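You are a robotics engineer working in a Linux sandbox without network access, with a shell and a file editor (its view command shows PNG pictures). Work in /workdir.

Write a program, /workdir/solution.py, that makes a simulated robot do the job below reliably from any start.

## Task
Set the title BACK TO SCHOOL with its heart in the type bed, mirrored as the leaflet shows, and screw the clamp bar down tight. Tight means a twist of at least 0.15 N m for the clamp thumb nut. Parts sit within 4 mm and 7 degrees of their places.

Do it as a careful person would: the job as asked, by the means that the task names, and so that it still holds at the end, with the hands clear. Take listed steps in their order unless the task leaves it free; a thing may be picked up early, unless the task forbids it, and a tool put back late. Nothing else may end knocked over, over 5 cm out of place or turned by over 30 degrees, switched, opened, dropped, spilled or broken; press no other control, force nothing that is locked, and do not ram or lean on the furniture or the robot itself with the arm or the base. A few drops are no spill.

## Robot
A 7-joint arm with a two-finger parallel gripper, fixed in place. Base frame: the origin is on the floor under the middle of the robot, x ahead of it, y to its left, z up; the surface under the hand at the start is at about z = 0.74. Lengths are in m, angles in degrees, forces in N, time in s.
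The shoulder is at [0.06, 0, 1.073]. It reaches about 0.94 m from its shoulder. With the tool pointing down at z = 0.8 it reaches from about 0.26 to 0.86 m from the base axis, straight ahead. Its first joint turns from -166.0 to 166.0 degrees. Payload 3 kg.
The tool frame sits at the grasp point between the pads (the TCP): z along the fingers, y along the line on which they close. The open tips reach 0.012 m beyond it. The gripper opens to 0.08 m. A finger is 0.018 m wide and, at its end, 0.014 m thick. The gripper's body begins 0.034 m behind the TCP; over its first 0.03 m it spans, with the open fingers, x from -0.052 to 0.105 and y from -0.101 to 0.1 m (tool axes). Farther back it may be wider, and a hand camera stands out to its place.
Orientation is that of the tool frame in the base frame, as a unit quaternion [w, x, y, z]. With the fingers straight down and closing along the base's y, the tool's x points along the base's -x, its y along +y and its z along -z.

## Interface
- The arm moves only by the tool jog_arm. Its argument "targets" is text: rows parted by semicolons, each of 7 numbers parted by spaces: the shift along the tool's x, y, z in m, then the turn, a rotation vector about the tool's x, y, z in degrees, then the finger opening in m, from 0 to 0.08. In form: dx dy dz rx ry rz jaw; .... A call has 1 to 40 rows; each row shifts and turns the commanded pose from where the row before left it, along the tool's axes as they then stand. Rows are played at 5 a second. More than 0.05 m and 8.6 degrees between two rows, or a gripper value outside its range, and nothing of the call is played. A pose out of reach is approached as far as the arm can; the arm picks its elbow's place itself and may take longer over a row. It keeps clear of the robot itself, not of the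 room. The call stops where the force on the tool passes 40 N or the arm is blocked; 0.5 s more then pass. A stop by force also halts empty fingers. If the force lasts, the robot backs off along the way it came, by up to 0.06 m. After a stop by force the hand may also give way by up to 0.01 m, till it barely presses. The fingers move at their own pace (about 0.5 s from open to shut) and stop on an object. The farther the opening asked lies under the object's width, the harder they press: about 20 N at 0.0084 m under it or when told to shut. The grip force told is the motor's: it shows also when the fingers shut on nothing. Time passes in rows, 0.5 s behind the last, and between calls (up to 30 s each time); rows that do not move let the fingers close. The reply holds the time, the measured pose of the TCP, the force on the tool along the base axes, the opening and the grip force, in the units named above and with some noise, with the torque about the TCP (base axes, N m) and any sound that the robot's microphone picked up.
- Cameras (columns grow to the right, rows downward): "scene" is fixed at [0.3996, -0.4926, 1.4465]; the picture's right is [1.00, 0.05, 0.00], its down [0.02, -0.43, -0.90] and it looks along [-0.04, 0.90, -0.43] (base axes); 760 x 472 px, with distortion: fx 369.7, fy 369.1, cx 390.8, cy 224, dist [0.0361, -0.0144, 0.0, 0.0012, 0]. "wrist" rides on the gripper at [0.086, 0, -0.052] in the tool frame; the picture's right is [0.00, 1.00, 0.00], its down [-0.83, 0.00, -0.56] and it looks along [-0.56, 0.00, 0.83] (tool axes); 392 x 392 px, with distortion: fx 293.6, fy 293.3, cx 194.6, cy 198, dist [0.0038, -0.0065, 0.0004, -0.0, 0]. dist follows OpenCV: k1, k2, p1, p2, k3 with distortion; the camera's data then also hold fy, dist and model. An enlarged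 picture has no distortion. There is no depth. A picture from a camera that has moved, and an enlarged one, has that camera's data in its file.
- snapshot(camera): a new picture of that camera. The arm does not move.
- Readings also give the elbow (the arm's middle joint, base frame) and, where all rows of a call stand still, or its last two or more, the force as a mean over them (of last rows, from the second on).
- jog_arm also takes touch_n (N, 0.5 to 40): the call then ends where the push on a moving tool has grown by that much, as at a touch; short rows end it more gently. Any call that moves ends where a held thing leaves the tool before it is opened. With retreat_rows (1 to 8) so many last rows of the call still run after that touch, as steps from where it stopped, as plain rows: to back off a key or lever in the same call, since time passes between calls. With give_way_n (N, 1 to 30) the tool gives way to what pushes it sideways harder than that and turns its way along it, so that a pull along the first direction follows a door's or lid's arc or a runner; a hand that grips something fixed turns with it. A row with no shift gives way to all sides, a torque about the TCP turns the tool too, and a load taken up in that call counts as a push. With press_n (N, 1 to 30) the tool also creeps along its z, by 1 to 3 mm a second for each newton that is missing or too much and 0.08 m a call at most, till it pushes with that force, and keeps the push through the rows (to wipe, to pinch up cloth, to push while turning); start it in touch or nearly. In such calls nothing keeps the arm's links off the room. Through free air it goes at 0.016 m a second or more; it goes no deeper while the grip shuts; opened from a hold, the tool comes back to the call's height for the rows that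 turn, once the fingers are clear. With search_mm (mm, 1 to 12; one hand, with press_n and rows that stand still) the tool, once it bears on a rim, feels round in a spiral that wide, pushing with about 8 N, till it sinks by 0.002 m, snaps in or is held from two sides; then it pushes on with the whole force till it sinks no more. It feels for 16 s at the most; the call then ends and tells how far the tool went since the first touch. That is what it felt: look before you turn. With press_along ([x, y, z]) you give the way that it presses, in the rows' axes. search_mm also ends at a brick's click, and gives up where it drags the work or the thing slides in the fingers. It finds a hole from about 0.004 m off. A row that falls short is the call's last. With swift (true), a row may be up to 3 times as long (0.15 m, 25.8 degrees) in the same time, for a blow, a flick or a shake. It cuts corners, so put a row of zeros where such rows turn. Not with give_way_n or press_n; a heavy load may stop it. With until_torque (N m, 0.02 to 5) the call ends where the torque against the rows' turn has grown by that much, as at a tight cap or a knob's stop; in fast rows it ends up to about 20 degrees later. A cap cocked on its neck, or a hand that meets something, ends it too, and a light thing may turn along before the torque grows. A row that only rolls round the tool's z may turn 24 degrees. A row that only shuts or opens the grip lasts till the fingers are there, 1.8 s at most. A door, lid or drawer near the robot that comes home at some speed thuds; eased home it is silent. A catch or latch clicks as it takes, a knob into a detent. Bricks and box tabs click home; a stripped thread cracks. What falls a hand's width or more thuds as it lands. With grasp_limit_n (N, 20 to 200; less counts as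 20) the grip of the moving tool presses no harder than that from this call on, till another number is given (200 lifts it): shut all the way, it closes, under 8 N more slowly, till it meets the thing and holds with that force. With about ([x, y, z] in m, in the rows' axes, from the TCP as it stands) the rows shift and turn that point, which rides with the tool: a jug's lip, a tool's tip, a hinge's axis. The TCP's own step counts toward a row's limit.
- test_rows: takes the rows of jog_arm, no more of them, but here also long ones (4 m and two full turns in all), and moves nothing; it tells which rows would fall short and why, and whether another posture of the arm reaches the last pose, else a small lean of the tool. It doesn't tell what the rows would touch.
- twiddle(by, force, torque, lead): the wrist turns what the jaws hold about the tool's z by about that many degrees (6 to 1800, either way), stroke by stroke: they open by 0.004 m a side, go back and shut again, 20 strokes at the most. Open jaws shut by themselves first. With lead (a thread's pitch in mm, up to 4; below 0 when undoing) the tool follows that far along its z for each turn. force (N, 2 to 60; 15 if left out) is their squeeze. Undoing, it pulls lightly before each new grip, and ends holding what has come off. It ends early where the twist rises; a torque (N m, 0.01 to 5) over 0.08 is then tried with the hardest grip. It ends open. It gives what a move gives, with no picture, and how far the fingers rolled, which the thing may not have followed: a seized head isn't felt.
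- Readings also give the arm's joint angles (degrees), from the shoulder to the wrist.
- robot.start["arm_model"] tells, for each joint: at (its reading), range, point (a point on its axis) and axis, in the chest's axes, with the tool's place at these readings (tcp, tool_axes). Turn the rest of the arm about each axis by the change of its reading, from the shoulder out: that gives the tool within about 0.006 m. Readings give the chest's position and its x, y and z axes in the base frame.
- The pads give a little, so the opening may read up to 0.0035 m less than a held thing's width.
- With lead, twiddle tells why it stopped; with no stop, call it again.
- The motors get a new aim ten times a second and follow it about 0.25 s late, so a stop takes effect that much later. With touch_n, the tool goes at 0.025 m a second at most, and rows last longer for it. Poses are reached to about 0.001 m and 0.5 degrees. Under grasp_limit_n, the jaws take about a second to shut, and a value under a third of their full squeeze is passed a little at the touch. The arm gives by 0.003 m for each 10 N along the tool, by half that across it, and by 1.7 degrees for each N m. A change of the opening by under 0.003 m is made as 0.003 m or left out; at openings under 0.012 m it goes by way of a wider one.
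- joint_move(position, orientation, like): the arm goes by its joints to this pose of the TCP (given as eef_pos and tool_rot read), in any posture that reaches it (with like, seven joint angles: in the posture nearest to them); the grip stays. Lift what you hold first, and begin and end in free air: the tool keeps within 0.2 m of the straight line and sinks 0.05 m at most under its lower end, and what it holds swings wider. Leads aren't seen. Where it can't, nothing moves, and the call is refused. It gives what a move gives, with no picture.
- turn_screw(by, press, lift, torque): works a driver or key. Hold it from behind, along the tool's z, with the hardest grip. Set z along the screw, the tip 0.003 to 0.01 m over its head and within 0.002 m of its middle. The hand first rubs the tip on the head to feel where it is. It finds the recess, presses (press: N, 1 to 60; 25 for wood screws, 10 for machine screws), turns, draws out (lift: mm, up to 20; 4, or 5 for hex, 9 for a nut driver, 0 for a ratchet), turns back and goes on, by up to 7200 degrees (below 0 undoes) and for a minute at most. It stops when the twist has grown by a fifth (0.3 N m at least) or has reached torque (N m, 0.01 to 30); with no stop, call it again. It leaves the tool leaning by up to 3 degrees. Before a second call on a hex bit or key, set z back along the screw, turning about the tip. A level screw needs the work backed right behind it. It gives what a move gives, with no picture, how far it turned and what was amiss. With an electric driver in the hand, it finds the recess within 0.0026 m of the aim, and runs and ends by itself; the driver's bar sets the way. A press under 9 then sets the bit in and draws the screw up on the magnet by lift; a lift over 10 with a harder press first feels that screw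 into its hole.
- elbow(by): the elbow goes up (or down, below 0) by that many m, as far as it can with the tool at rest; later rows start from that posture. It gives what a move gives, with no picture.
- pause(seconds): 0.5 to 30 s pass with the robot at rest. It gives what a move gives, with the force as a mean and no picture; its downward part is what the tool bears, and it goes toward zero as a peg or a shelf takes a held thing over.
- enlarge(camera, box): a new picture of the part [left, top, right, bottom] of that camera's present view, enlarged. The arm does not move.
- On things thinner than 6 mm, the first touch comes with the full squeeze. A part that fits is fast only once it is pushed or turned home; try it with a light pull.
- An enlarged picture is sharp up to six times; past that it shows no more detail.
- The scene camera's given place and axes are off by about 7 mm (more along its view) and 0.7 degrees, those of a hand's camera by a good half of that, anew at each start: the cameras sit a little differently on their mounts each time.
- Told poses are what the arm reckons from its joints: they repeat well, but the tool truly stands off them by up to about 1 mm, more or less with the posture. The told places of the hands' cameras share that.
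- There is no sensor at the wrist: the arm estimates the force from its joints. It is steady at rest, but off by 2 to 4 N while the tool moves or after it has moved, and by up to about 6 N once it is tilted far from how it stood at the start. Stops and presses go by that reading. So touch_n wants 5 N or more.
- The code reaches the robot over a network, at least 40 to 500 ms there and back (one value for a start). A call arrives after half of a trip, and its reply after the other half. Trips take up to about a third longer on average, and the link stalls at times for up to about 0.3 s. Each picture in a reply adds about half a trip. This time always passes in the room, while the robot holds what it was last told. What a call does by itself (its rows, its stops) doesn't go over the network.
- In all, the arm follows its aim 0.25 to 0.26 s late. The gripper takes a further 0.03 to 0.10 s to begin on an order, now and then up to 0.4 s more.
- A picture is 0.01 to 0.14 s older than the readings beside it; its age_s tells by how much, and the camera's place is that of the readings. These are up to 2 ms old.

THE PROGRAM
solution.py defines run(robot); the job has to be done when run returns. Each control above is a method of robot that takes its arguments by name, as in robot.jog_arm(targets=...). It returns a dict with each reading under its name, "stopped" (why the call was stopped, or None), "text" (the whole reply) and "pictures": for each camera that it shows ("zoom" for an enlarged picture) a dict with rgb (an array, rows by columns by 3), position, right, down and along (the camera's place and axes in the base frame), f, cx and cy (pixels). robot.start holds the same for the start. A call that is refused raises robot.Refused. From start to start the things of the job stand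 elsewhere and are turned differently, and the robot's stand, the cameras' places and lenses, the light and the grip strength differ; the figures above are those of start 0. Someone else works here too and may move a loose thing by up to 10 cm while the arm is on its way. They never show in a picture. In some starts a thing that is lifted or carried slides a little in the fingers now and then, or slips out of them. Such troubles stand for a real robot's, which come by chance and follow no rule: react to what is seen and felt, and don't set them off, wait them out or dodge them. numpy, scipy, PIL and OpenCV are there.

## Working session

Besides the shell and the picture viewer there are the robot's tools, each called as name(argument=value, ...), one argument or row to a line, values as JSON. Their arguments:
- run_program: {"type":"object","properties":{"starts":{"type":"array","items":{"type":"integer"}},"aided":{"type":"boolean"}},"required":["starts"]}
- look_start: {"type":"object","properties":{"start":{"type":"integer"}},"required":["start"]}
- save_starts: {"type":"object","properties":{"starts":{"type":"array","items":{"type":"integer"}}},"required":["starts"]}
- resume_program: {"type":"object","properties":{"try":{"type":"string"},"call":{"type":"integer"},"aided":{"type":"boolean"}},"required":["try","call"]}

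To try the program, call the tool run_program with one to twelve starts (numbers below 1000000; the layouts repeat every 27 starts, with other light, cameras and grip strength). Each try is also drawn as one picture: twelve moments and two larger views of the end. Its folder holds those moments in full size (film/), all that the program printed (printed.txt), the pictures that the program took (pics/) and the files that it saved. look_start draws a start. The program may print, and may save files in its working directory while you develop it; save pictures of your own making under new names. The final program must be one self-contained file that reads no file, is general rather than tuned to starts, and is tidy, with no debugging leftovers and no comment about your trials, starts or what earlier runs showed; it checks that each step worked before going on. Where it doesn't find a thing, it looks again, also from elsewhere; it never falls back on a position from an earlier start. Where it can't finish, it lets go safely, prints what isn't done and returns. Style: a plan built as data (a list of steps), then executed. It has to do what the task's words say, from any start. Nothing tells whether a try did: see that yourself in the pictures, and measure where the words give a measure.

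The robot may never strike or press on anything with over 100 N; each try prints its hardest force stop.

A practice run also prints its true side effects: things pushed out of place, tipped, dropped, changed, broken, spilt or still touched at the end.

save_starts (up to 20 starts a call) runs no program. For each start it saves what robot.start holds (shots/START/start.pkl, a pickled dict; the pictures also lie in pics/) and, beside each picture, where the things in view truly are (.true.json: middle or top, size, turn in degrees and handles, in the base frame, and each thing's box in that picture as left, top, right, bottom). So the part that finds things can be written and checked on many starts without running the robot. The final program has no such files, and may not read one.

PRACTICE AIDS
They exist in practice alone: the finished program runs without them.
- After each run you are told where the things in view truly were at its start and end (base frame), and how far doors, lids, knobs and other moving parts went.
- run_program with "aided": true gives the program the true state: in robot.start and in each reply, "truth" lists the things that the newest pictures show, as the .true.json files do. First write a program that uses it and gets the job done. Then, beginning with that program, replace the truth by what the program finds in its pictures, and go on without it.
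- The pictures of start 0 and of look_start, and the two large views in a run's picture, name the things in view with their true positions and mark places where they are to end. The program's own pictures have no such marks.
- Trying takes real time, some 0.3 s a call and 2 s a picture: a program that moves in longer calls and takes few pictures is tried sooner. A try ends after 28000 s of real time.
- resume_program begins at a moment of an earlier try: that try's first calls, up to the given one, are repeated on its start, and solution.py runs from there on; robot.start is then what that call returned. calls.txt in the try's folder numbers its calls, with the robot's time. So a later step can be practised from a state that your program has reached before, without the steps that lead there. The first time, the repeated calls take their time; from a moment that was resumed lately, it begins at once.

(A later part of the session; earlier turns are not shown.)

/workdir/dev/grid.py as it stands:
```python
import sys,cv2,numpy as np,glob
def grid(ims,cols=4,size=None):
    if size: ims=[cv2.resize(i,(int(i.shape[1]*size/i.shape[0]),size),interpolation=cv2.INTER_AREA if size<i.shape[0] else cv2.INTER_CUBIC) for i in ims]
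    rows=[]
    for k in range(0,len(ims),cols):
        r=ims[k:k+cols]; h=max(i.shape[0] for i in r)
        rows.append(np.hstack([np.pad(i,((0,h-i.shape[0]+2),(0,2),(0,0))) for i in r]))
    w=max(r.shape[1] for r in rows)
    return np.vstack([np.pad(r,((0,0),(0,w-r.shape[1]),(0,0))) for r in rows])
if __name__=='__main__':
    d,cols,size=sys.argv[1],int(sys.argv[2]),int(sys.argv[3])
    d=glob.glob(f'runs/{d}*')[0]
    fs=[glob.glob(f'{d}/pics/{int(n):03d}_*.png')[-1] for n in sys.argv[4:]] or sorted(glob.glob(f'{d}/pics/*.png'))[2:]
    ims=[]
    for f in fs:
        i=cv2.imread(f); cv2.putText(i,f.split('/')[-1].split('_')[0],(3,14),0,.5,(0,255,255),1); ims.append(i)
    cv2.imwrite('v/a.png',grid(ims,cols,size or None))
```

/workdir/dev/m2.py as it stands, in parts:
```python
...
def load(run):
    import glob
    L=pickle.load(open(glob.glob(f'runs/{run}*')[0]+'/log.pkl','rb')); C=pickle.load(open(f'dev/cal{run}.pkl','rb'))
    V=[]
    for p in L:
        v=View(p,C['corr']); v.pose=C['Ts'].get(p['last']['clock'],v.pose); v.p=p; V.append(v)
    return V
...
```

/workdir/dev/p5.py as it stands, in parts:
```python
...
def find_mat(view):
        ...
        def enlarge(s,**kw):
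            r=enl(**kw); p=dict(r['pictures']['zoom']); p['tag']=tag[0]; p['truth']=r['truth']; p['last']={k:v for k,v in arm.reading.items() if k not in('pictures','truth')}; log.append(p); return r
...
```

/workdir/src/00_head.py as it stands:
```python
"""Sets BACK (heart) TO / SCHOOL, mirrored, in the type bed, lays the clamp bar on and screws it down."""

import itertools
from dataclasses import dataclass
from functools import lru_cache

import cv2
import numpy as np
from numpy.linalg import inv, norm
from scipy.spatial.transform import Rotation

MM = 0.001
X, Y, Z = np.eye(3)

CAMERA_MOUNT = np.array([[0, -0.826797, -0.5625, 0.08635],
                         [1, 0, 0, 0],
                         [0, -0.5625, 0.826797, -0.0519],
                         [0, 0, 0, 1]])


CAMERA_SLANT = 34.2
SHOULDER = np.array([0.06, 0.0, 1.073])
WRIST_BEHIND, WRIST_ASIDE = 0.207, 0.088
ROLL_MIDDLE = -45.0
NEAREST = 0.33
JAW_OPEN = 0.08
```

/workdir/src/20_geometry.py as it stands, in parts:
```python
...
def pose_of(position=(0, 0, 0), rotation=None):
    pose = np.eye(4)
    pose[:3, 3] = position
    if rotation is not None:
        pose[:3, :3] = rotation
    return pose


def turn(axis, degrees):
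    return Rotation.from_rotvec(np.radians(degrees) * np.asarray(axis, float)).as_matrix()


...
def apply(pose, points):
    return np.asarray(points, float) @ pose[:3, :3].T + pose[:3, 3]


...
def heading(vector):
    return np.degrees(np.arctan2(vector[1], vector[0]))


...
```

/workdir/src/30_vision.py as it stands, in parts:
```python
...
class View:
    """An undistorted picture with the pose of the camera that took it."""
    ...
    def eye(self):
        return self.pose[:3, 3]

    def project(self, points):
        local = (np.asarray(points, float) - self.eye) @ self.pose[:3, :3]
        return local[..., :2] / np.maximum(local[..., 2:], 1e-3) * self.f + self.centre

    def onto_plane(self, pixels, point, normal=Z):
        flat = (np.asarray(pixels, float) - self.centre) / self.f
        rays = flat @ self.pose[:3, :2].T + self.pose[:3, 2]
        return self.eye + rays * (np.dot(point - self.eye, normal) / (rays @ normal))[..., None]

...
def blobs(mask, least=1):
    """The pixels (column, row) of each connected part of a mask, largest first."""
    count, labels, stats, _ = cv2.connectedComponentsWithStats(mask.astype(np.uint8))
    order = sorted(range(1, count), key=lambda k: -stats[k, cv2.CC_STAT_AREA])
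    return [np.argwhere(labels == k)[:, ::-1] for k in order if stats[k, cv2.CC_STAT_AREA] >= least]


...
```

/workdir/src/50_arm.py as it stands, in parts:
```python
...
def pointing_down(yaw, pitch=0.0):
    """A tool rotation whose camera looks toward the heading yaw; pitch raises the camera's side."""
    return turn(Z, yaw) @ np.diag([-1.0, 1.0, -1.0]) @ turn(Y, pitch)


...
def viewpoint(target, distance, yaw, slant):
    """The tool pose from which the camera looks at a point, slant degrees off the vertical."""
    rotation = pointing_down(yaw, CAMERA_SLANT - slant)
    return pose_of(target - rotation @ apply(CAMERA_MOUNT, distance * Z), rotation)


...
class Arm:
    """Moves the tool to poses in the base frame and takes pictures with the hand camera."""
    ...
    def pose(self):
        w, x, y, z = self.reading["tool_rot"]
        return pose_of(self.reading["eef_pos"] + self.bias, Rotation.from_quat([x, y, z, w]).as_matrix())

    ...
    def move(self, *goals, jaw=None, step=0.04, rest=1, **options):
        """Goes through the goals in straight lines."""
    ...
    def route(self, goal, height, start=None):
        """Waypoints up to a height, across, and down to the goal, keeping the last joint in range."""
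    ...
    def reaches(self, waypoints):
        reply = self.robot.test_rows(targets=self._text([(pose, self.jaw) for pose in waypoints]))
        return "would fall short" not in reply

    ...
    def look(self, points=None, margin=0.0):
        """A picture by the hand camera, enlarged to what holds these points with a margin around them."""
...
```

run_program(
  starts=[24,21,22],
  aided=true,
)

```text
start 24: the program ran to its end; ended at 40 s after 35 calls; force stops 0; side effects: none; picture: runs/009_start24/film.png
truly, at the start (base frame, m): steel type bed middle [0.663, 0.263, 0.761], turned 75.0 degrees; letter b type block middle [0.723, 0.428, 0.758], turned -124.0 degrees; letter a type block middle [0.66, -0.122, 0.758], turned 92.0 degrees; letter c type block middle [0.842, 0.086, 0.758], turned 21.0 degrees; letter k type block middle [0.585, 0.537, 0.755], turned -108.0 degrees; heart type block middle [0.616, -0.155, 0.751], turned 95.0 degrees; letter t type block middle [0.592, 0.099, 0.756], turned -52.0 degrees; letter o type block middle [0.584, 0.441, 0.755], turned -47.0 degrees; letter s type block middle [0.839, 0.165, 0.758], turned 119.0 degrees; letter c type block middle [0.583, 0.581, 0.754], turned -149.0 degrees; letter h type block middle [0.756, -0.1, 0.758], turned -43.0 degrees; letter o type block middle [0.689, 0.481, 0.758], turned 28.0 degrees; letter o type block middle [0.76, -0.038, 0.758], turned -168.0 degrees; letter l type block middle [0.809, 0.397, 0.758], turned -91.0 degrees; black clamp bar middle [0.855, 0.32, 0.752], turned 87.0 degrees; clamp thumb nut middle [0.811, 0.235, 0.751], turned 65.0 degrees
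truly, at the end (base frame, m): steel type bed middle [0.663, 0.263, 0.761], turned 75.0 degrees; letter b type block middle [0.723, 0.428, 0.758], turned -124.0 degrees; letter a type block middle [0.66, -0.122, 0.758], turned 92.0 degrees; letter c type block middle [0.842, 0.086, 0.758], turned 21.0 degrees; letter k type block middle [0.585, 0.537, 0.755], turned -108.0 degrees; heart type block middle [0.616, -0.155, 0.751], turned 95.0 degrees; letter t type block middle [0.592, 0.099, 0.756], turned -52.0 degrees; letter o type block middle [0.584, 0.441, 0.755], turned -47.0 degrees; letter s type block middle [0.839, 0.165, 0.758], turned 119.0 degrees; letter c type block middle [0.583, 0.581, 0.754], turned -149.0 degrees; letter h type block middle [0.756, -0.1, 0.758], turned -43.0 degrees; letter o type block middle [0.689, 0.481, 0.758], turned 28.0 degrees; letter o type block middle [0.76, -0.038, 0.758], turned -168.0 degrees; letter l type block middle [0.809, 0.397, 0.758], turned -91.0 degrees; black clamp bar middle [0.855, 0.32, 0.752], turned 87.0 degrees; clamp thumb nut middle [0.811, 0.235, 0.751], turned 65.0 degrees
unreachable ['wide']

start 21: the program ran to its end; ended at 29 s after 25 calls; force stops 0; side effects: none; picture: runs/009_start21/film.png
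truly, at the start (base frame, m): steel type bed middle [0.341, 0.43, 0.759], turned -39.0 degrees; letter b type block middle [0.459, 0.499, 0.758], turned 25.0 degrees; letter a type block middle [0.473, 0.115, 0.752], turned -127.0 degrees; letter c type block middle [0.578, 0.508, 0.758], turned -140.0 degrees; letter k type block middle [0.25, 0.581, 0.758], turned 117.0 degrees; heart type block middle [0.532, 0.228, 0.755], turned 171.0 degrees; letter t type block middle [0.689, 0.25, 0.758], turned -176.0 degrees; letter o type block middle [0.169, 0.495, 0.752], turned -63.0 degrees; letter s type block middle [0.558, 0.588, 0.758], turned -37.0 degrees; letter c type block middle [0.198, 0.444, 0.752], turned 137.0 degrees; letter h type block middle [0.519, 0.406, 0.758], turned -151.0 degrees; letter o type block middle [0.267, 0.669, 0.758], turned 158.0 degrees; letter o type block middle [0.627, 0.285, 0.758], turned -78.0 degrees; letter l type block middle [0.42, 0.658, 0.758], turned 141.0 degrees; black clamp bar middle [0.624, 0.407, 0.752], turned 134.0 degrees; clamp thumb nut middle [0.349, 0.624, 0.751], turned 125.0 degrees
truly, at the end (base frame, m): steel type bed middle [0.341, 0.43, 0.759], turned -39.0 degrees; letter b type block middle [0.459, 0.499, 0.758], turned 25.0 degrees; letter a type block middle [0.473, 0.115, 0.752], turned -127.0 degrees; letter c type block middle [0.578, 0.508, 0.758], turned -140.0 degrees; letter k type block middle [0.25, 0.581, 0.758], turned 117.0 degrees; heart type block middle [0.532, 0.228, 0.755], turned 171.0 degrees; letter o type block middle [0.169, 0.495, 0.752], turned -63.0 degrees; letter s type block middle [0.558, 0.588, 0.758], turned -37.0 degrees; letter c type block middle [0.198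, 0.444, 0.752], turned 137.0 degrees; letter h type block middle [0.519, 0.406, 0.758], turned -151.0 degrees; letter o type block middle [0.267, 0.669, 0.758], turned 158.0 degrees; letter o type block middle [0.627, 0.285, 0.758], turned -78.0 degrees; letter l type block middle [0.42, 0.658, 0.758], turned 141.0 degrees; black clamp bar middle [0.624, 0.407, 0.752], turned 134.0 degrees; clamp thumb nut middle [0.349, 0.624, 0.751], turned 125.0 degrees; clamp thumb nut middle [0.617, 0.471, 0.751], turned -8.0 degrees

start 22: the program ran to its end; ended at 27 s after 28 calls; force stops 0; side effects: none; picture: runs/009_start22/film.png
truly, at the start (base frame, m): steel type bed middle [0.625, -0.1, 0.761], turned -90.0 degrees; letter b type block middle [0.824, 0.054, 0.758], turned 8.0 degrees; letter a type block middle [0.605, -0.315, 0.758], turned 123.0 degrees; letter c type block middle [0.689, -0.264, 0.758], turned -117.0 degrees; letter k type block middle [0.487, -0.005, 0.752], turned -71.0 degrees; heart type block middle [0.506, -0.148, 0.752], turned 134.0 degrees; letter t type block middle [0.576, -0.411, 0.758], turned -153.0 degrees; letter o type block middle [0.442, 0.088, 0.752], turned -164.0 degrees; letter s type block middle [0.717, -0.307, 0.758], turned 3.0 degrees; letter c type block middle [0.604, 0.158, 0.758], turned -47.0 degrees; letter h type block middle [0.529, -0.268, 0.75], turned -170.0 degrees; letter o type block middle [0.507, 0.152, 0.752], turned -31.0 degrees; letter o type block middle [0.637, -0.534, 0.752], turned -152.0 degrees; letter l type block middle [0.81, -0.103, 0.758], turned -116.0 degrees; black clamp bar middle [0.753, -0.106, 0.752], turned -82.0 degrees; clamp thumb nut middle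 [0.727, 0.056, 0.751], turned -171.0 degrees
truly, at the end (base frame, m): steel type bed middle [0.625, -0.1, 0.761], turned -90.0 degrees; letter a type block middle [0.605, -0.315, 0.758], turned 123.0 degrees; letter c type block middle [0.689, -0.264, 0.758], turned -117.0 degrees; letter k type block middle [0.487, -0.005, 0.752], turned -71.0 degrees; heart type block middle [0.506, -0.148, 0.752], turned 134.0 degrees; letter t type block middle [0.576, -0.411, 0.758], turned -153.0 degrees; letter o type block middle [0.442, 0.088, 0.752], turned -164.0 degrees; letter s type block middle [0.717, -0.307, 0.758], turned 3.0 degrees; letter c type block middle [0.604, 0.158, 0.758], turned -47.0 degrees; letter h type block middle [0.529, -0.268, 0.75], turned -170.0 degrees; letter o type block middle [0.507, 0.152, 0.752], turned -31.0 degrees; letter o type block middle [0.637, -0.534, 0.752], turned -152.0 degrees; letter l type block middle [0.81, -0.103, 0.758], turned -116.0 degrees; black clamp bar middle [0.753, -0.106, 0.752], turned -82.0 degrees; clamp thumb nut middle [0.699, -0.219, 0.751], turned -48.0 degrees; teal project board middle [0.71, -0.1, 0.746], turned -90.0 degrees
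```

```bash
cd /workdir
python3 - <<'E'
import pickle,sys,cv2,numpy as np
sys.path.insert(0,'dev')
from grid import grid
ims=[]
for s in (24,21,22):
    L=pickle.load(open(f'runs/009_start{s}/log.pkl','rb'))
    th,mat=pickle.load(open(f'runs/009_start{s}/things.pkl','rb'))
    for t in th[16:]: print(s,t['name'],np.round((np.array(t['centre'])-mat[:3,3])@mat[:3,:3],3),t['size'],t['yaw'],t['foot_top_z'])
    ims+=[p['rgb'][:,:,::-1] for p in L if p['tag']=='wide']+[p['rgb'][:,:,::-1] for p in L if p['tag']=='bed'][:1]
cv2.imwrite('v/a.png',grid(ims,4))
E
```

```text
(no output)
```

View /workdir/v/a.png

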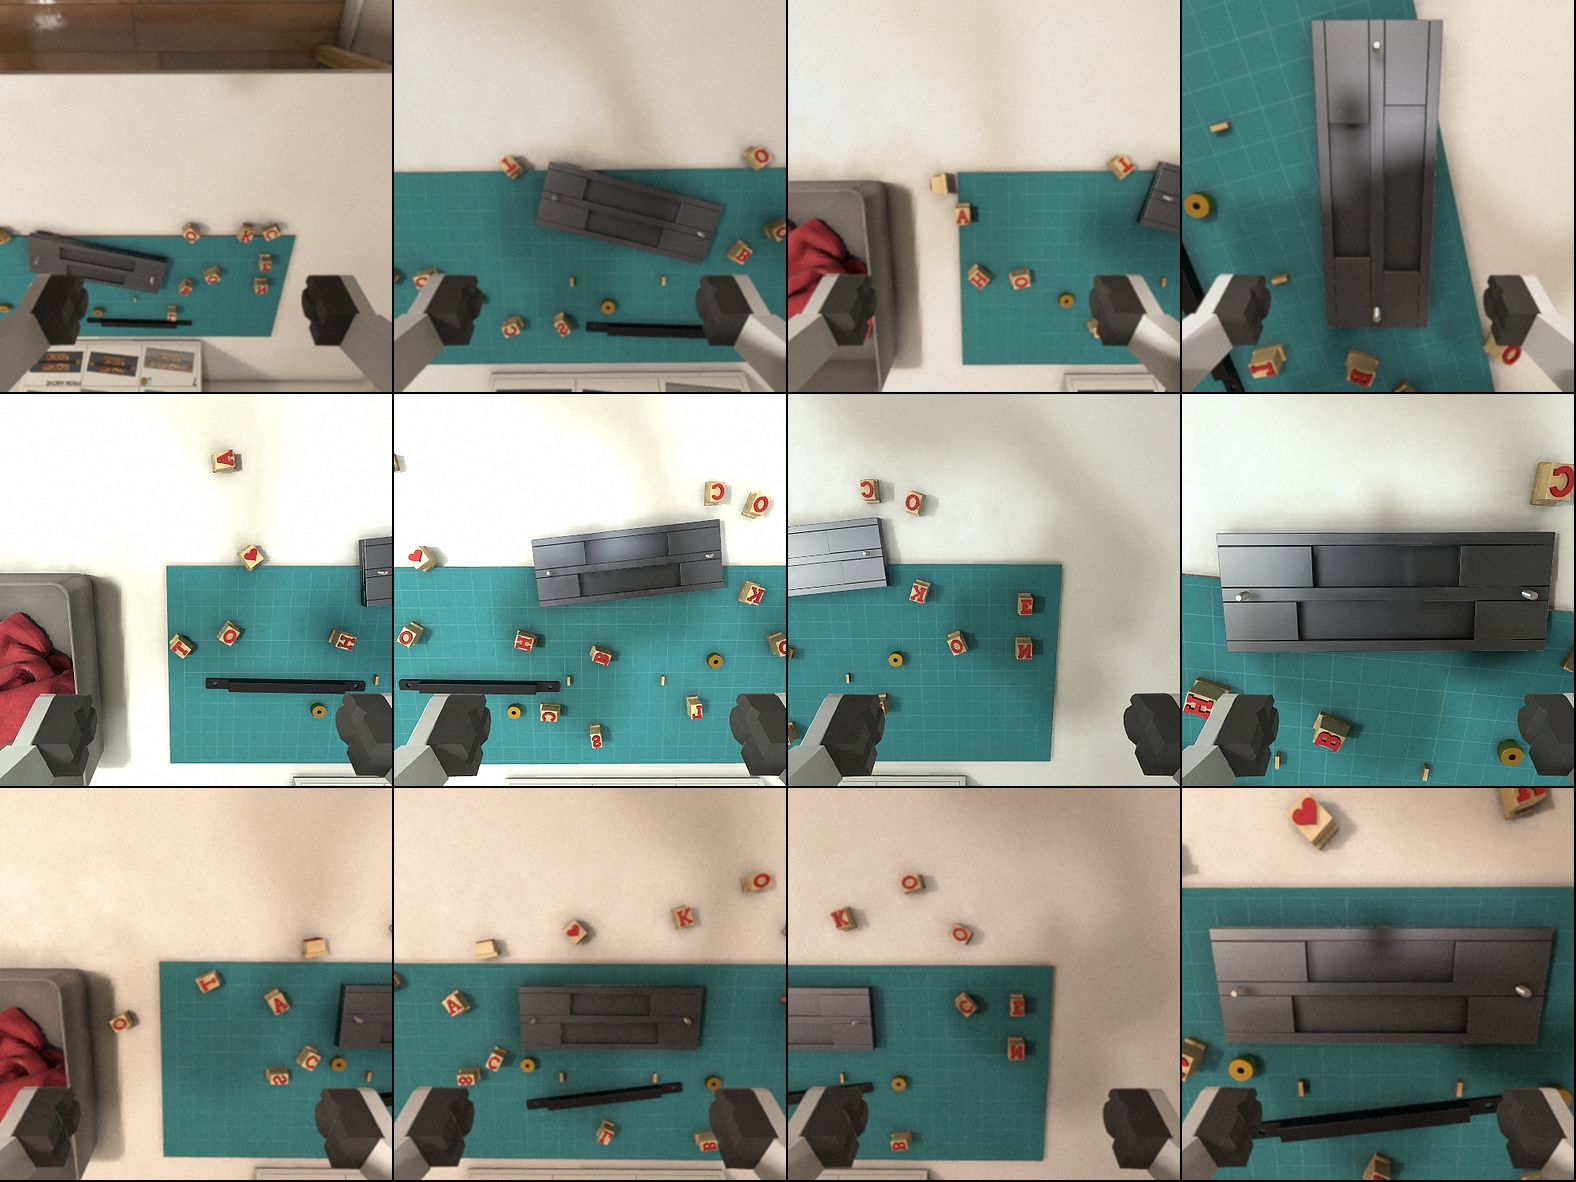

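```bash
cd /workdir && python3 - <<'E'
import pickle,sys,cv2,numpy as np,json,glob
for s in (24,21,22):
    L=pickle.load(open(f'runs/009_start{s}/log.pkl','rb'))
    th,mat=pickle.load(open(f'runs/009_start{s}/things.pkl','rb'))
    print(s,[len(p['truth']) for p in L],len(th))
    for t in {str(t):t for p in L for t in p['truth'] if t not in th[:16]}.values(): print(s,t['name'],np.round((np.array(t['centre'])-mat[:3,3])@mat[:3,:3],3),t['size'],t['yaw'],t['foot_top_z'])
for s in range(27):
    a=json.load(open(f'shots/{s}/pics/000_wrist.true.json'))['things']
    print(s,len(a),[o for o in a if 'type' not in o['name'] and 'clamp' not in o['name']],end=' ')
E
cat > dev/p6.py <<'E'
exec_src=None
def run(robot):
    arm=Arm(robot); log=[]
    def go(goal,h=.9):
        w=arm.route(goal,h)
        if not arm.reaches(w): print('unreachable'); return False
        arm.move(*w,rest=3); return True
    sv=View(robot.start['pictures']['scene']); mat=find_mat(sv); yaw=heading(mat[:3,1])
    for q,d,y,sl in(([.5,0,0],.35,yaw-70,40),([.5,-.1,0],.35,yaw-20,20),([.1,.25,.1],.4,yaw,55),([-.1,.25,.1],.4,yaw-15,55),([-.4,.1,0],.45,yaw+50,55)):
        if go(viewpoint(apply(mat,q),d,y,sl),1.0): arm.look()
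    p=sv.eye+sv.pose[:3,2]*.55; p[2]=1.05; print(p)
    for dy in(90,180):
        go(pose_of(p,pointing_down(heading(p-sv.eye)+dy)))
        u=sv.project(p+.06*Z); robot.enlarge(camera='scene',box=[int(v) for v in(u[0]-110,u[1]-70,u[0]+110,u[1]+70)]); log.append(arm.pose)
    pickle.dump((log,mat),open('log.pkl','wb'))
E
cat src/00_head.py src/20_geometry.py src/30_vision.py src/50_arm.py dev/p5.py dev/p6.py > solution.py
```

```text
24 [16, 16, 16, 16, 16, 16, 16, 16, 16, 16, 16, 16, 16, 16, 16, 16, 16, 16] 16
21 [16, 16, 16, 16, 16, 16, 16, 16, 16, 16, 16, 16, 16] 16
22 [16, 16, 16, 16, 16, 16, 16, 16, 16, 16, 16, 16, 16, 16] 16
0 16 [] 1 16 [] 2 16 [] 3 16 [] 4 16 [] 5 16 [] 6 16 [] 7 16 [] 8 16 [] 9 16 [] 10 16 [] 11 16 [] 12 16 [] 13 16 [] 14 16 [] 15 16 [] 16 16 [] 17 16 [] 18 16 [] 19 16 [] 20 16 [] 21 16 [] 22 16 [] 23 16 [] 24 16 [] 25 16 [] 26 16 [] 
```

run_program(
  starts=[6],
  aided=true,
)

```text
start 6: the program ran to its end; ended at 30 s after 21 calls; force stops 0; side effects: none; picture: runs/010_start6/film.png
truly, at the start (base frame, m): steel type bed middle [0.513, -0.086, 0.759], turned 20.0 degrees; letter b type block middle [0.621, 0.086, 0.758], turned -64.0 degrees; letter a type block middle [0.397, -0.381, 0.752], turned 105.0 degrees; letter c type block middle [0.765, -0.032, 0.758], turned 117.0 degrees; letter k type block middle [0.505, 0.25, 0.758], turned -25.0 degrees; heart type block middle [0.505, -0.362, 0.758], turned 97.0 degrees; letter t type block middle [0.628, -0.424, 0.758], turned -177.0 degrees; letter o type block middle [0.573, 0.081, 0.758], turned -127.0 degrees; letter s type block middle [0.707, 0.046, 0.758], turned -74.0 degrees; letter c type block middle [0.524, 0.066, 0.758], turned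 121.0 degrees; letter h type block middle [0.606, -0.266, 0.758], turned -69.0 degrees; letter o type block middle [0.552, 0.216, 0.758], turned 149.0 degrees; letter o type block middle [0.676, -0.348, 0.758], turned -11.0 degrees; letter l type block middle [0.742, -0.11, 0.758], turned 138.0 degrees; black clamp bar middle [0.67, -0.05, 0.759], turned -90.0 degrees; clamp thumb nut middle [0.706, 0.158, 0.751], turned 8.0 degrees
truly, at the end (base frame, m): steel type bed middle [0.513, -0.086, 0.759], turned 20.0 degrees; letter b type block middle [0.621, 0.086, 0.758], turned -64.0 degrees; letter a type block middle [0.397, -0.381, 0.752], turned 105.0 degrees; letter c type block middle [0.765, -0.032, 0.758], turned 117.0 degrees; letter k type block middle [0.505, 0.25, 0.758], turned -25.0 degrees; heart type block middle [0.505, -0.362, 0.758], turned 97.0 degrees; letter t type block middle [0.628, -0.424, 0.758], turned -177.0 degrees; letter o type block middle [0.573, 0.081, 0.758], turned -127.0 degrees; letter s type block middle [0.707, 0.046, 0.758], turned -74.0 degrees; letter c type block middle [0.524, 0.066, 0.758], turned 121.0 degrees; letter h type block middle [0.606, -0.266, 0.758], turned -69.0 degrees; letter o type block middle [0.552, 0.216, 0.758], turned 149.0 degrees; letter o type block middle [0.676, -0.348, 0.758], turned -11.0 degrees; letter l type block middle [0.742, -0.11, 0.758], turned 138.0 degrees; black clamp bar middle [0.67, -0.05, 0.759], turned -90.0 degrees; clamp thumb nut middle [0.706, 0.158, 0.751], turned 8.0 degrees
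[0.66673813 0.17975161 1.05      ]
```

```bash
cd /workdir && python3 dev/grid.py 010 4 0
```

```text
(no output)
```

View /workdir/v/a.png

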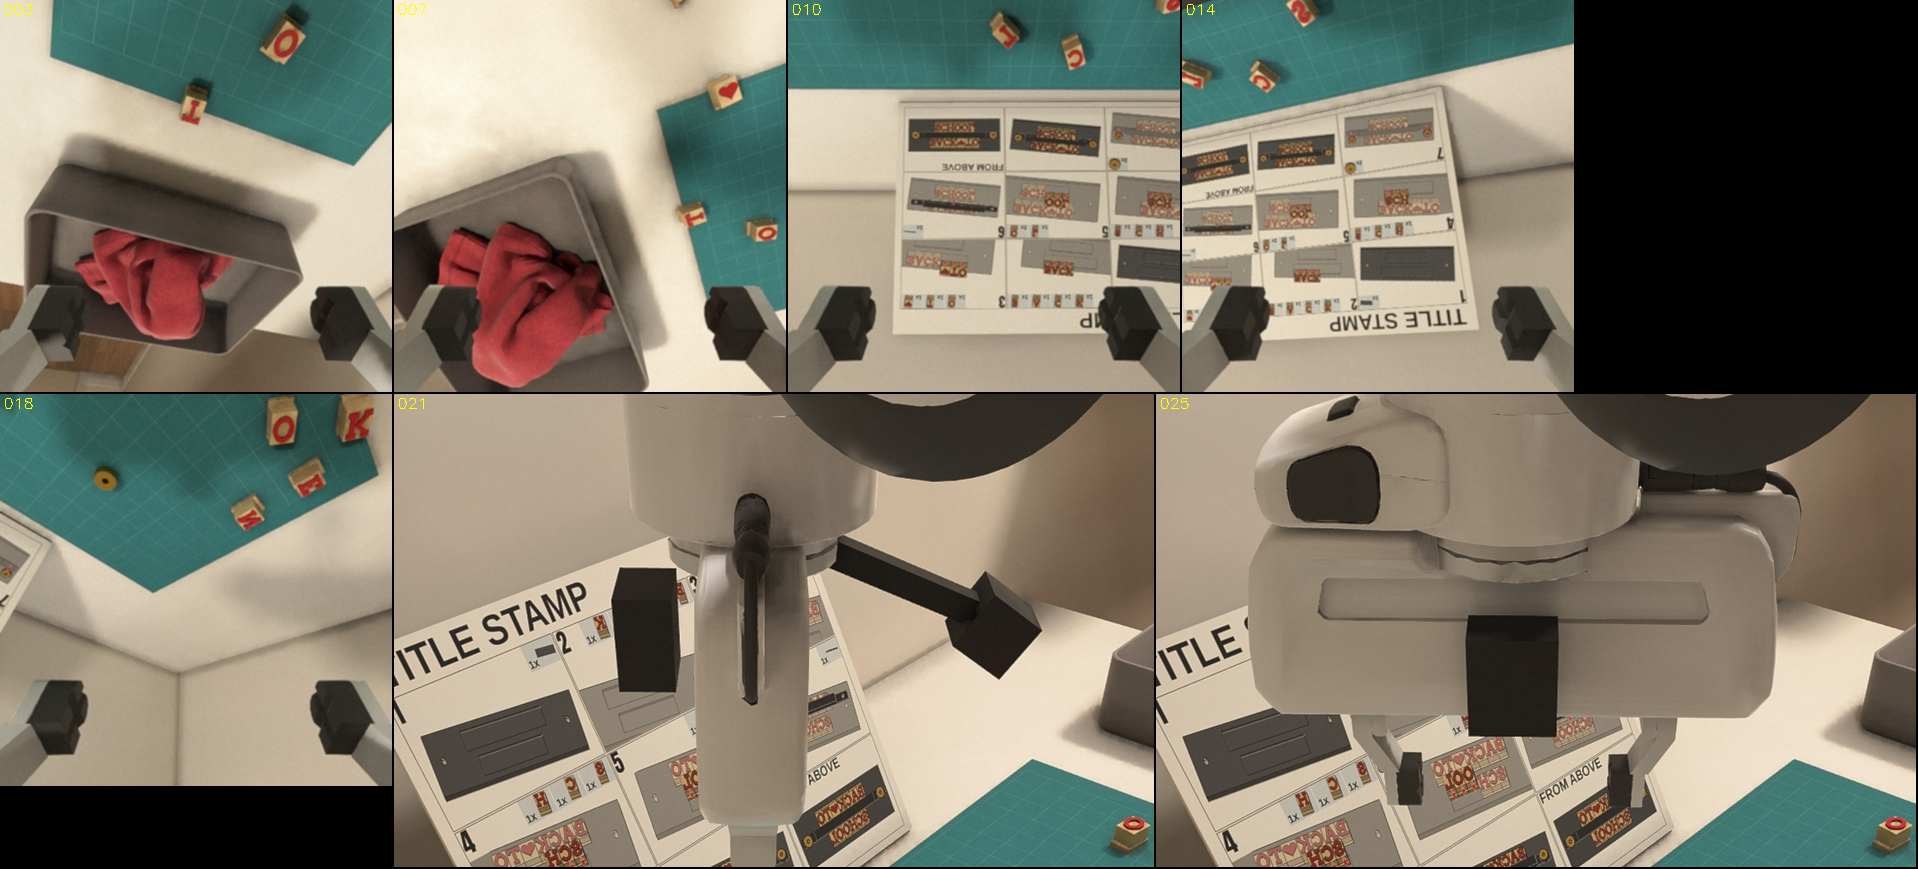

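```bash
cd /workdir && cat > dev/m3.py <<'E'
import pickle,json
for f in('00_head','20_geometry','30_vision'): exec(open(f'src/{f}.py').read())
np.set_printoptions(precision=3,suppress=True,linewidth=160)
from scipy.optimize import least_squares
def ld(n):
    p=json.load(open(f'runs/010_start6/pics/{n:03d}_zoom.json')); p['rgb']=cv2.imread(f'runs/010_start6/pics/{n:03d}_zoom.png')[:,:,::-1]
    return View(p,pickle.load(open('dev/cal007.pkl','rb'))['corr'] if n<20 else np.eye(4))
(A,B),mat=pickle.load(open('runs/010_start6/log.pkl','rb'))
mat=pose_of([.66,-.05,.74],turn(Z,-90))
v=ld(21)
for nm,px,y in(('box',(620,691),.015),('box',(676,691),.015),('cam',(1000,678),.0125),('cam',(1042,630),.0125),('cam',(951,643),.0125),('hand',(700,815),.1),('hand',(804,815),.1),('link7',(631,505),0),('link7',(875,505),0)):
    s=np.sign(apply(inv(A),v.eye)[1]); print(nm,apply(inv(A),v.onto_plane(np.array(px)-394,apply(A,[0,s*y,0]),A[:3,1])))
v=ld(25)
for nm,px,x in(('box',(1469,736),-.052),('box',(1557,736),-.052),('hand',(1290,716),-.016),('hand',(1250,690),-.016),('hand',(1773,690),-.016),('tip',(1410,804),-.009),('grip',(1255,460),-.05),('plug',(1800,520),0),('fing',(1351,716),-.01),('fing',(1362,742),-.01),('fing',(1385,770),-.009)):
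    print(nm,apply(inv(B),v.onto_plane(np.array(px)-[1156,394],apply(B,[x,0,0]),B[:3,0])))
def tri(*o): return apply(inv(mat),least_squares(lambda X:np.concatenate([ld(n).project(X)-p for n,p in o]),[.8,-.3,.8]).x)
def flo(n,p,z=.74): return apply(inv(mat),ld(n).onto_plane(np.array(p),z*Z))
print('tray rim',tri((3,(301,276)),(7,(567-394,177))),'foot',flo(3,(62,165)),flo(3,(283,225)))
print('leaflet foot',flo(10,(900-788,102)),flo(14,(1441-1182,88)),'P',tri((10,(1082-788,326)),(14,(1333-1182,328))),'x',tri((10,(1112-788,240)),(14,(1351-1182,241))))
print('corner',flo(18,(178,673-394)),'mat',flo(18,(153,592-394),.746),flo(18,(378,475-394),.746),flo(3,(52,57),.746),flo(3,(354,165),.746))
for s,tray,leaf in((24,((2,(92,183)),),((1,(100,374)),(2,(276,374)))),(21,((0,(92,182)),),((1,(113,384)),(2,(177,382)))),(22,((0,(85,182)),),((1,(100,380)),(2,(139,381))))):
    W=[View(p) for p in pickle.load(open(f'runs/009_start{s}/log.pkl','rb')) if p['tag']=='wide']
    P=np.vstack([w.onto_plane(blobs((w.redness<-.2)&(w.smooth[...,1]>30),50)[0],.746*Z) for w in W])
    (cx,cy),(w,h),a=cv2.minAreaRect(P[:,:2].astype('f4')); a+=90*(w<h); T=pose_of([cx,cy,.74],turn(Z,a)); T=T if T[:2,1]@[cx,cy]>0 else T@pose_of(rotation=turn(Z,180))
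    print(s,round(w,3),round(h,3),[apply(inv(T),W[i].onto_plane(np.array(p),.74*Z)) for i,p in tray+leaf])
E
python3 dev/m3.py
```

```text
box [-0.061  0.015 -0.044]
box [-0.039  0.015 -0.044]
cam [ 0.085  0.013 -0.047]
cam [ 0.098  0.013 -0.066]
cam [ 0.065  0.013 -0.061]
hand [-0.026  0.1   -0.042]
hand [ 0.008  0.1   -0.042]
link7 [-0.052  0.    -0.107]
link7 [ 0.035  0.    -0.107]
box [-0.052 -0.025 -0.044]
box [-0.052  0.007 -0.044]
hand [-0.016 -0.097 -0.033]
hand [-0.016 -0.111 -0.044]
hand [-0.016  0.09  -0.044]
tip [-0.009 -0.054  0.011]
grip [-0.05  -0.087 -0.135]
plug [-0.     0.094 -0.102]
fing [-0.01  -0.074 -0.03 ]
fing [-0.01  -0.071 -0.019]
fing [-0.009 -0.063 -0.005]
tray rim [ 0.68   0.225 -0.338] foot [ 0.495 -0.142  0.   ] [0.491 0.141 0.   ]
leaflet foot [0.196 0.184 0.   ] [-0.223  0.186  0.   ] P [-0.043  0.327  0.257] x [-0.083  0.267  0.166]
corner [-0.682  0.38   0.   ] mat [-0.378  0.157  0.006] [-0.379 -0.159  0.006] [ 0.379 -0.157  0.006] [0.378 0.16  0.006]
24 0.316 0.756 [array([ 0.49 , -0.143,  0.   ]), array([0.203, 0.183, 0.   ]), array([0.21 , 0.182, 0.   ])]
21 0.325 0.762 [array([ 0.488, -0.146,  0.   ]), array([0.177, 0.196, 0.   ]), array([-0.241,  0.198,  0.   ])]
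22 0.321 0.759 [array([ 0.488, -0.147,  0.   ]), array([0.187, 0.185, 0.   ]), array([-0.189,  0.184,  0.   ])]
```

```bash
cd /workdir && ls -la . src dev runs
```

```text
.:
total 76
drwxr-xr-x  9 agent agent  4096 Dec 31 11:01 .
drwxr-xr-x 22 root  root   4096 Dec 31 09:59 ..
drwxr-xr-x  2 agent agent  4096 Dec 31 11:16 dev
-rw-r--r--  1 agent agent   679 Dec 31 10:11 mont.py
drwxr-xr-x  2 agent agent  4096 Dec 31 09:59 pics
drwxr-xr-x 12 agent agent  4096 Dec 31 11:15 runs
drwxr-xr-x 34 agent agent  4096 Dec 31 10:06 shots
-rw-r--r--  1 agent agent 21463 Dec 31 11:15 solution.py
drwxr-xr-x  2 agent agent  4096 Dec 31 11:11 src
drwxr-xr-x  3 agent agent  4096 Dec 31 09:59 start0
-rw-r--r--  1 agent agent   565 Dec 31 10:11 tab.py
-rw-r--r--  1 agent agent   611 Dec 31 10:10 tab2.py
drwxr-xr-x  2 agent agent  4096 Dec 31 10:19 v

dev:
total 96
drwxr-xr-x 2 agent agent 4096 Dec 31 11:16 .
drwxr-xr-x 9 agent agent 4096 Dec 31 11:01 ..
-rw-r--r-- 1 agent agent 1678 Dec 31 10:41 c1.py
-rw-r--r-- 1 agent agent  383 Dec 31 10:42 c2.py
-rw-r--r-- 1 agent agent 4012 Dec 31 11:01 cal.py
-rw-r--r-- 1 agent agent 2360 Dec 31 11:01 cal006.pkl
-rw-r--r-- 1 agent agent 3374 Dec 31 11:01 cal007.pkl
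-rw-r--r-- 1 agent agent  820 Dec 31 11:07 fing.pkl
-rw-r--r-- 1 agent agent 3148 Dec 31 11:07 fing.py
-rw-r--r-- 1 agent agent  960 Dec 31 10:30 grid.py
-rw-r--r-- 1 agent agent 1529 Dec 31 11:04 m1.py
-rw-r--r-- 1 agent agent 3313 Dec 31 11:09 m2.py
-rw-r--r-- 1 agent agent 2540 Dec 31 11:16 m3.py
-rw-r--r-- 1 agent agent 1110 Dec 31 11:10 mat.py
-rw-r--r-- 1 agent agent 1031 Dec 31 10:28 p1.py
-rw-r--r-- 1 agent agent  958 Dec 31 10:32 p2.py
-rw-r--r-- 1 agent agent 1657 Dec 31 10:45 p3.py
-rw-r--r-- 1 agent agent  839 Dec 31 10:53 p4.py
-rw-r--r-- 1 agent agent 2607 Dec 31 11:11 p5.py
-rw-r--r-- 1 agent agent  840 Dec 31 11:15 p6.py
-rw-r--r-- 1 agent agent 2556 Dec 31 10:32 plib.py
-rw-r--r-- 1 agent agent 1364 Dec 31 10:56 q.py
-rw-r--r-- 1 agent agent  611 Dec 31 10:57 q2.py
-rw-r--r-- 1 agent agent  549 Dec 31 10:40 show.py

runs:
total 48
drwxr-xr-x 12 agent agent 4096 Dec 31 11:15 .
drwxr-xr-x  9 agent agent 4096 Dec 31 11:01 ..
drwxr-xr-x  3 agent agent 4096 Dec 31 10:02 002_start1
drwxr-xr-x  4 agent agent 4096 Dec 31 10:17 004_start21
drwxr-xr-x  4 agent agent 4096 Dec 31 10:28 005_start17
drwxr-xr-x  4 agent agent 4096 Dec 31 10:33 006_start17
drwxr-xr-x  4 agent agent 4096 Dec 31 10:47 007_start6
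drwxr-xr-x  4 agent agent 4096 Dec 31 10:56 008_start6
drwxr-xr-x  4 agent agent 4096 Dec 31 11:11 009_start21
drwxr-xr-x  4 agent agent 4096 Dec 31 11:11 009_start22
drwxr-xr-x  4 agent agent 4096 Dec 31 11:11 009_start24
drwxr-xr-x  4 agent agent 4096 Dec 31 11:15 010_start6

src:
total 32
drwxr-xr-x 2 agent agent 4096 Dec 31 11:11 .
drwxr-xr-x 9 agent agent 4096 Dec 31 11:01 ..
-rw-r--r-- 1 agent agent  686 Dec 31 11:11 00_head.py
-rw-r--r-- 1 agent agent 3286 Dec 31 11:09 20_geometry.py
-rw-r--r-- 1 agent agent 7034 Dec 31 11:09 30_vision.py
-rw-r--r-- 1 agent agent 7010 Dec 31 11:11 50_arm.py
```

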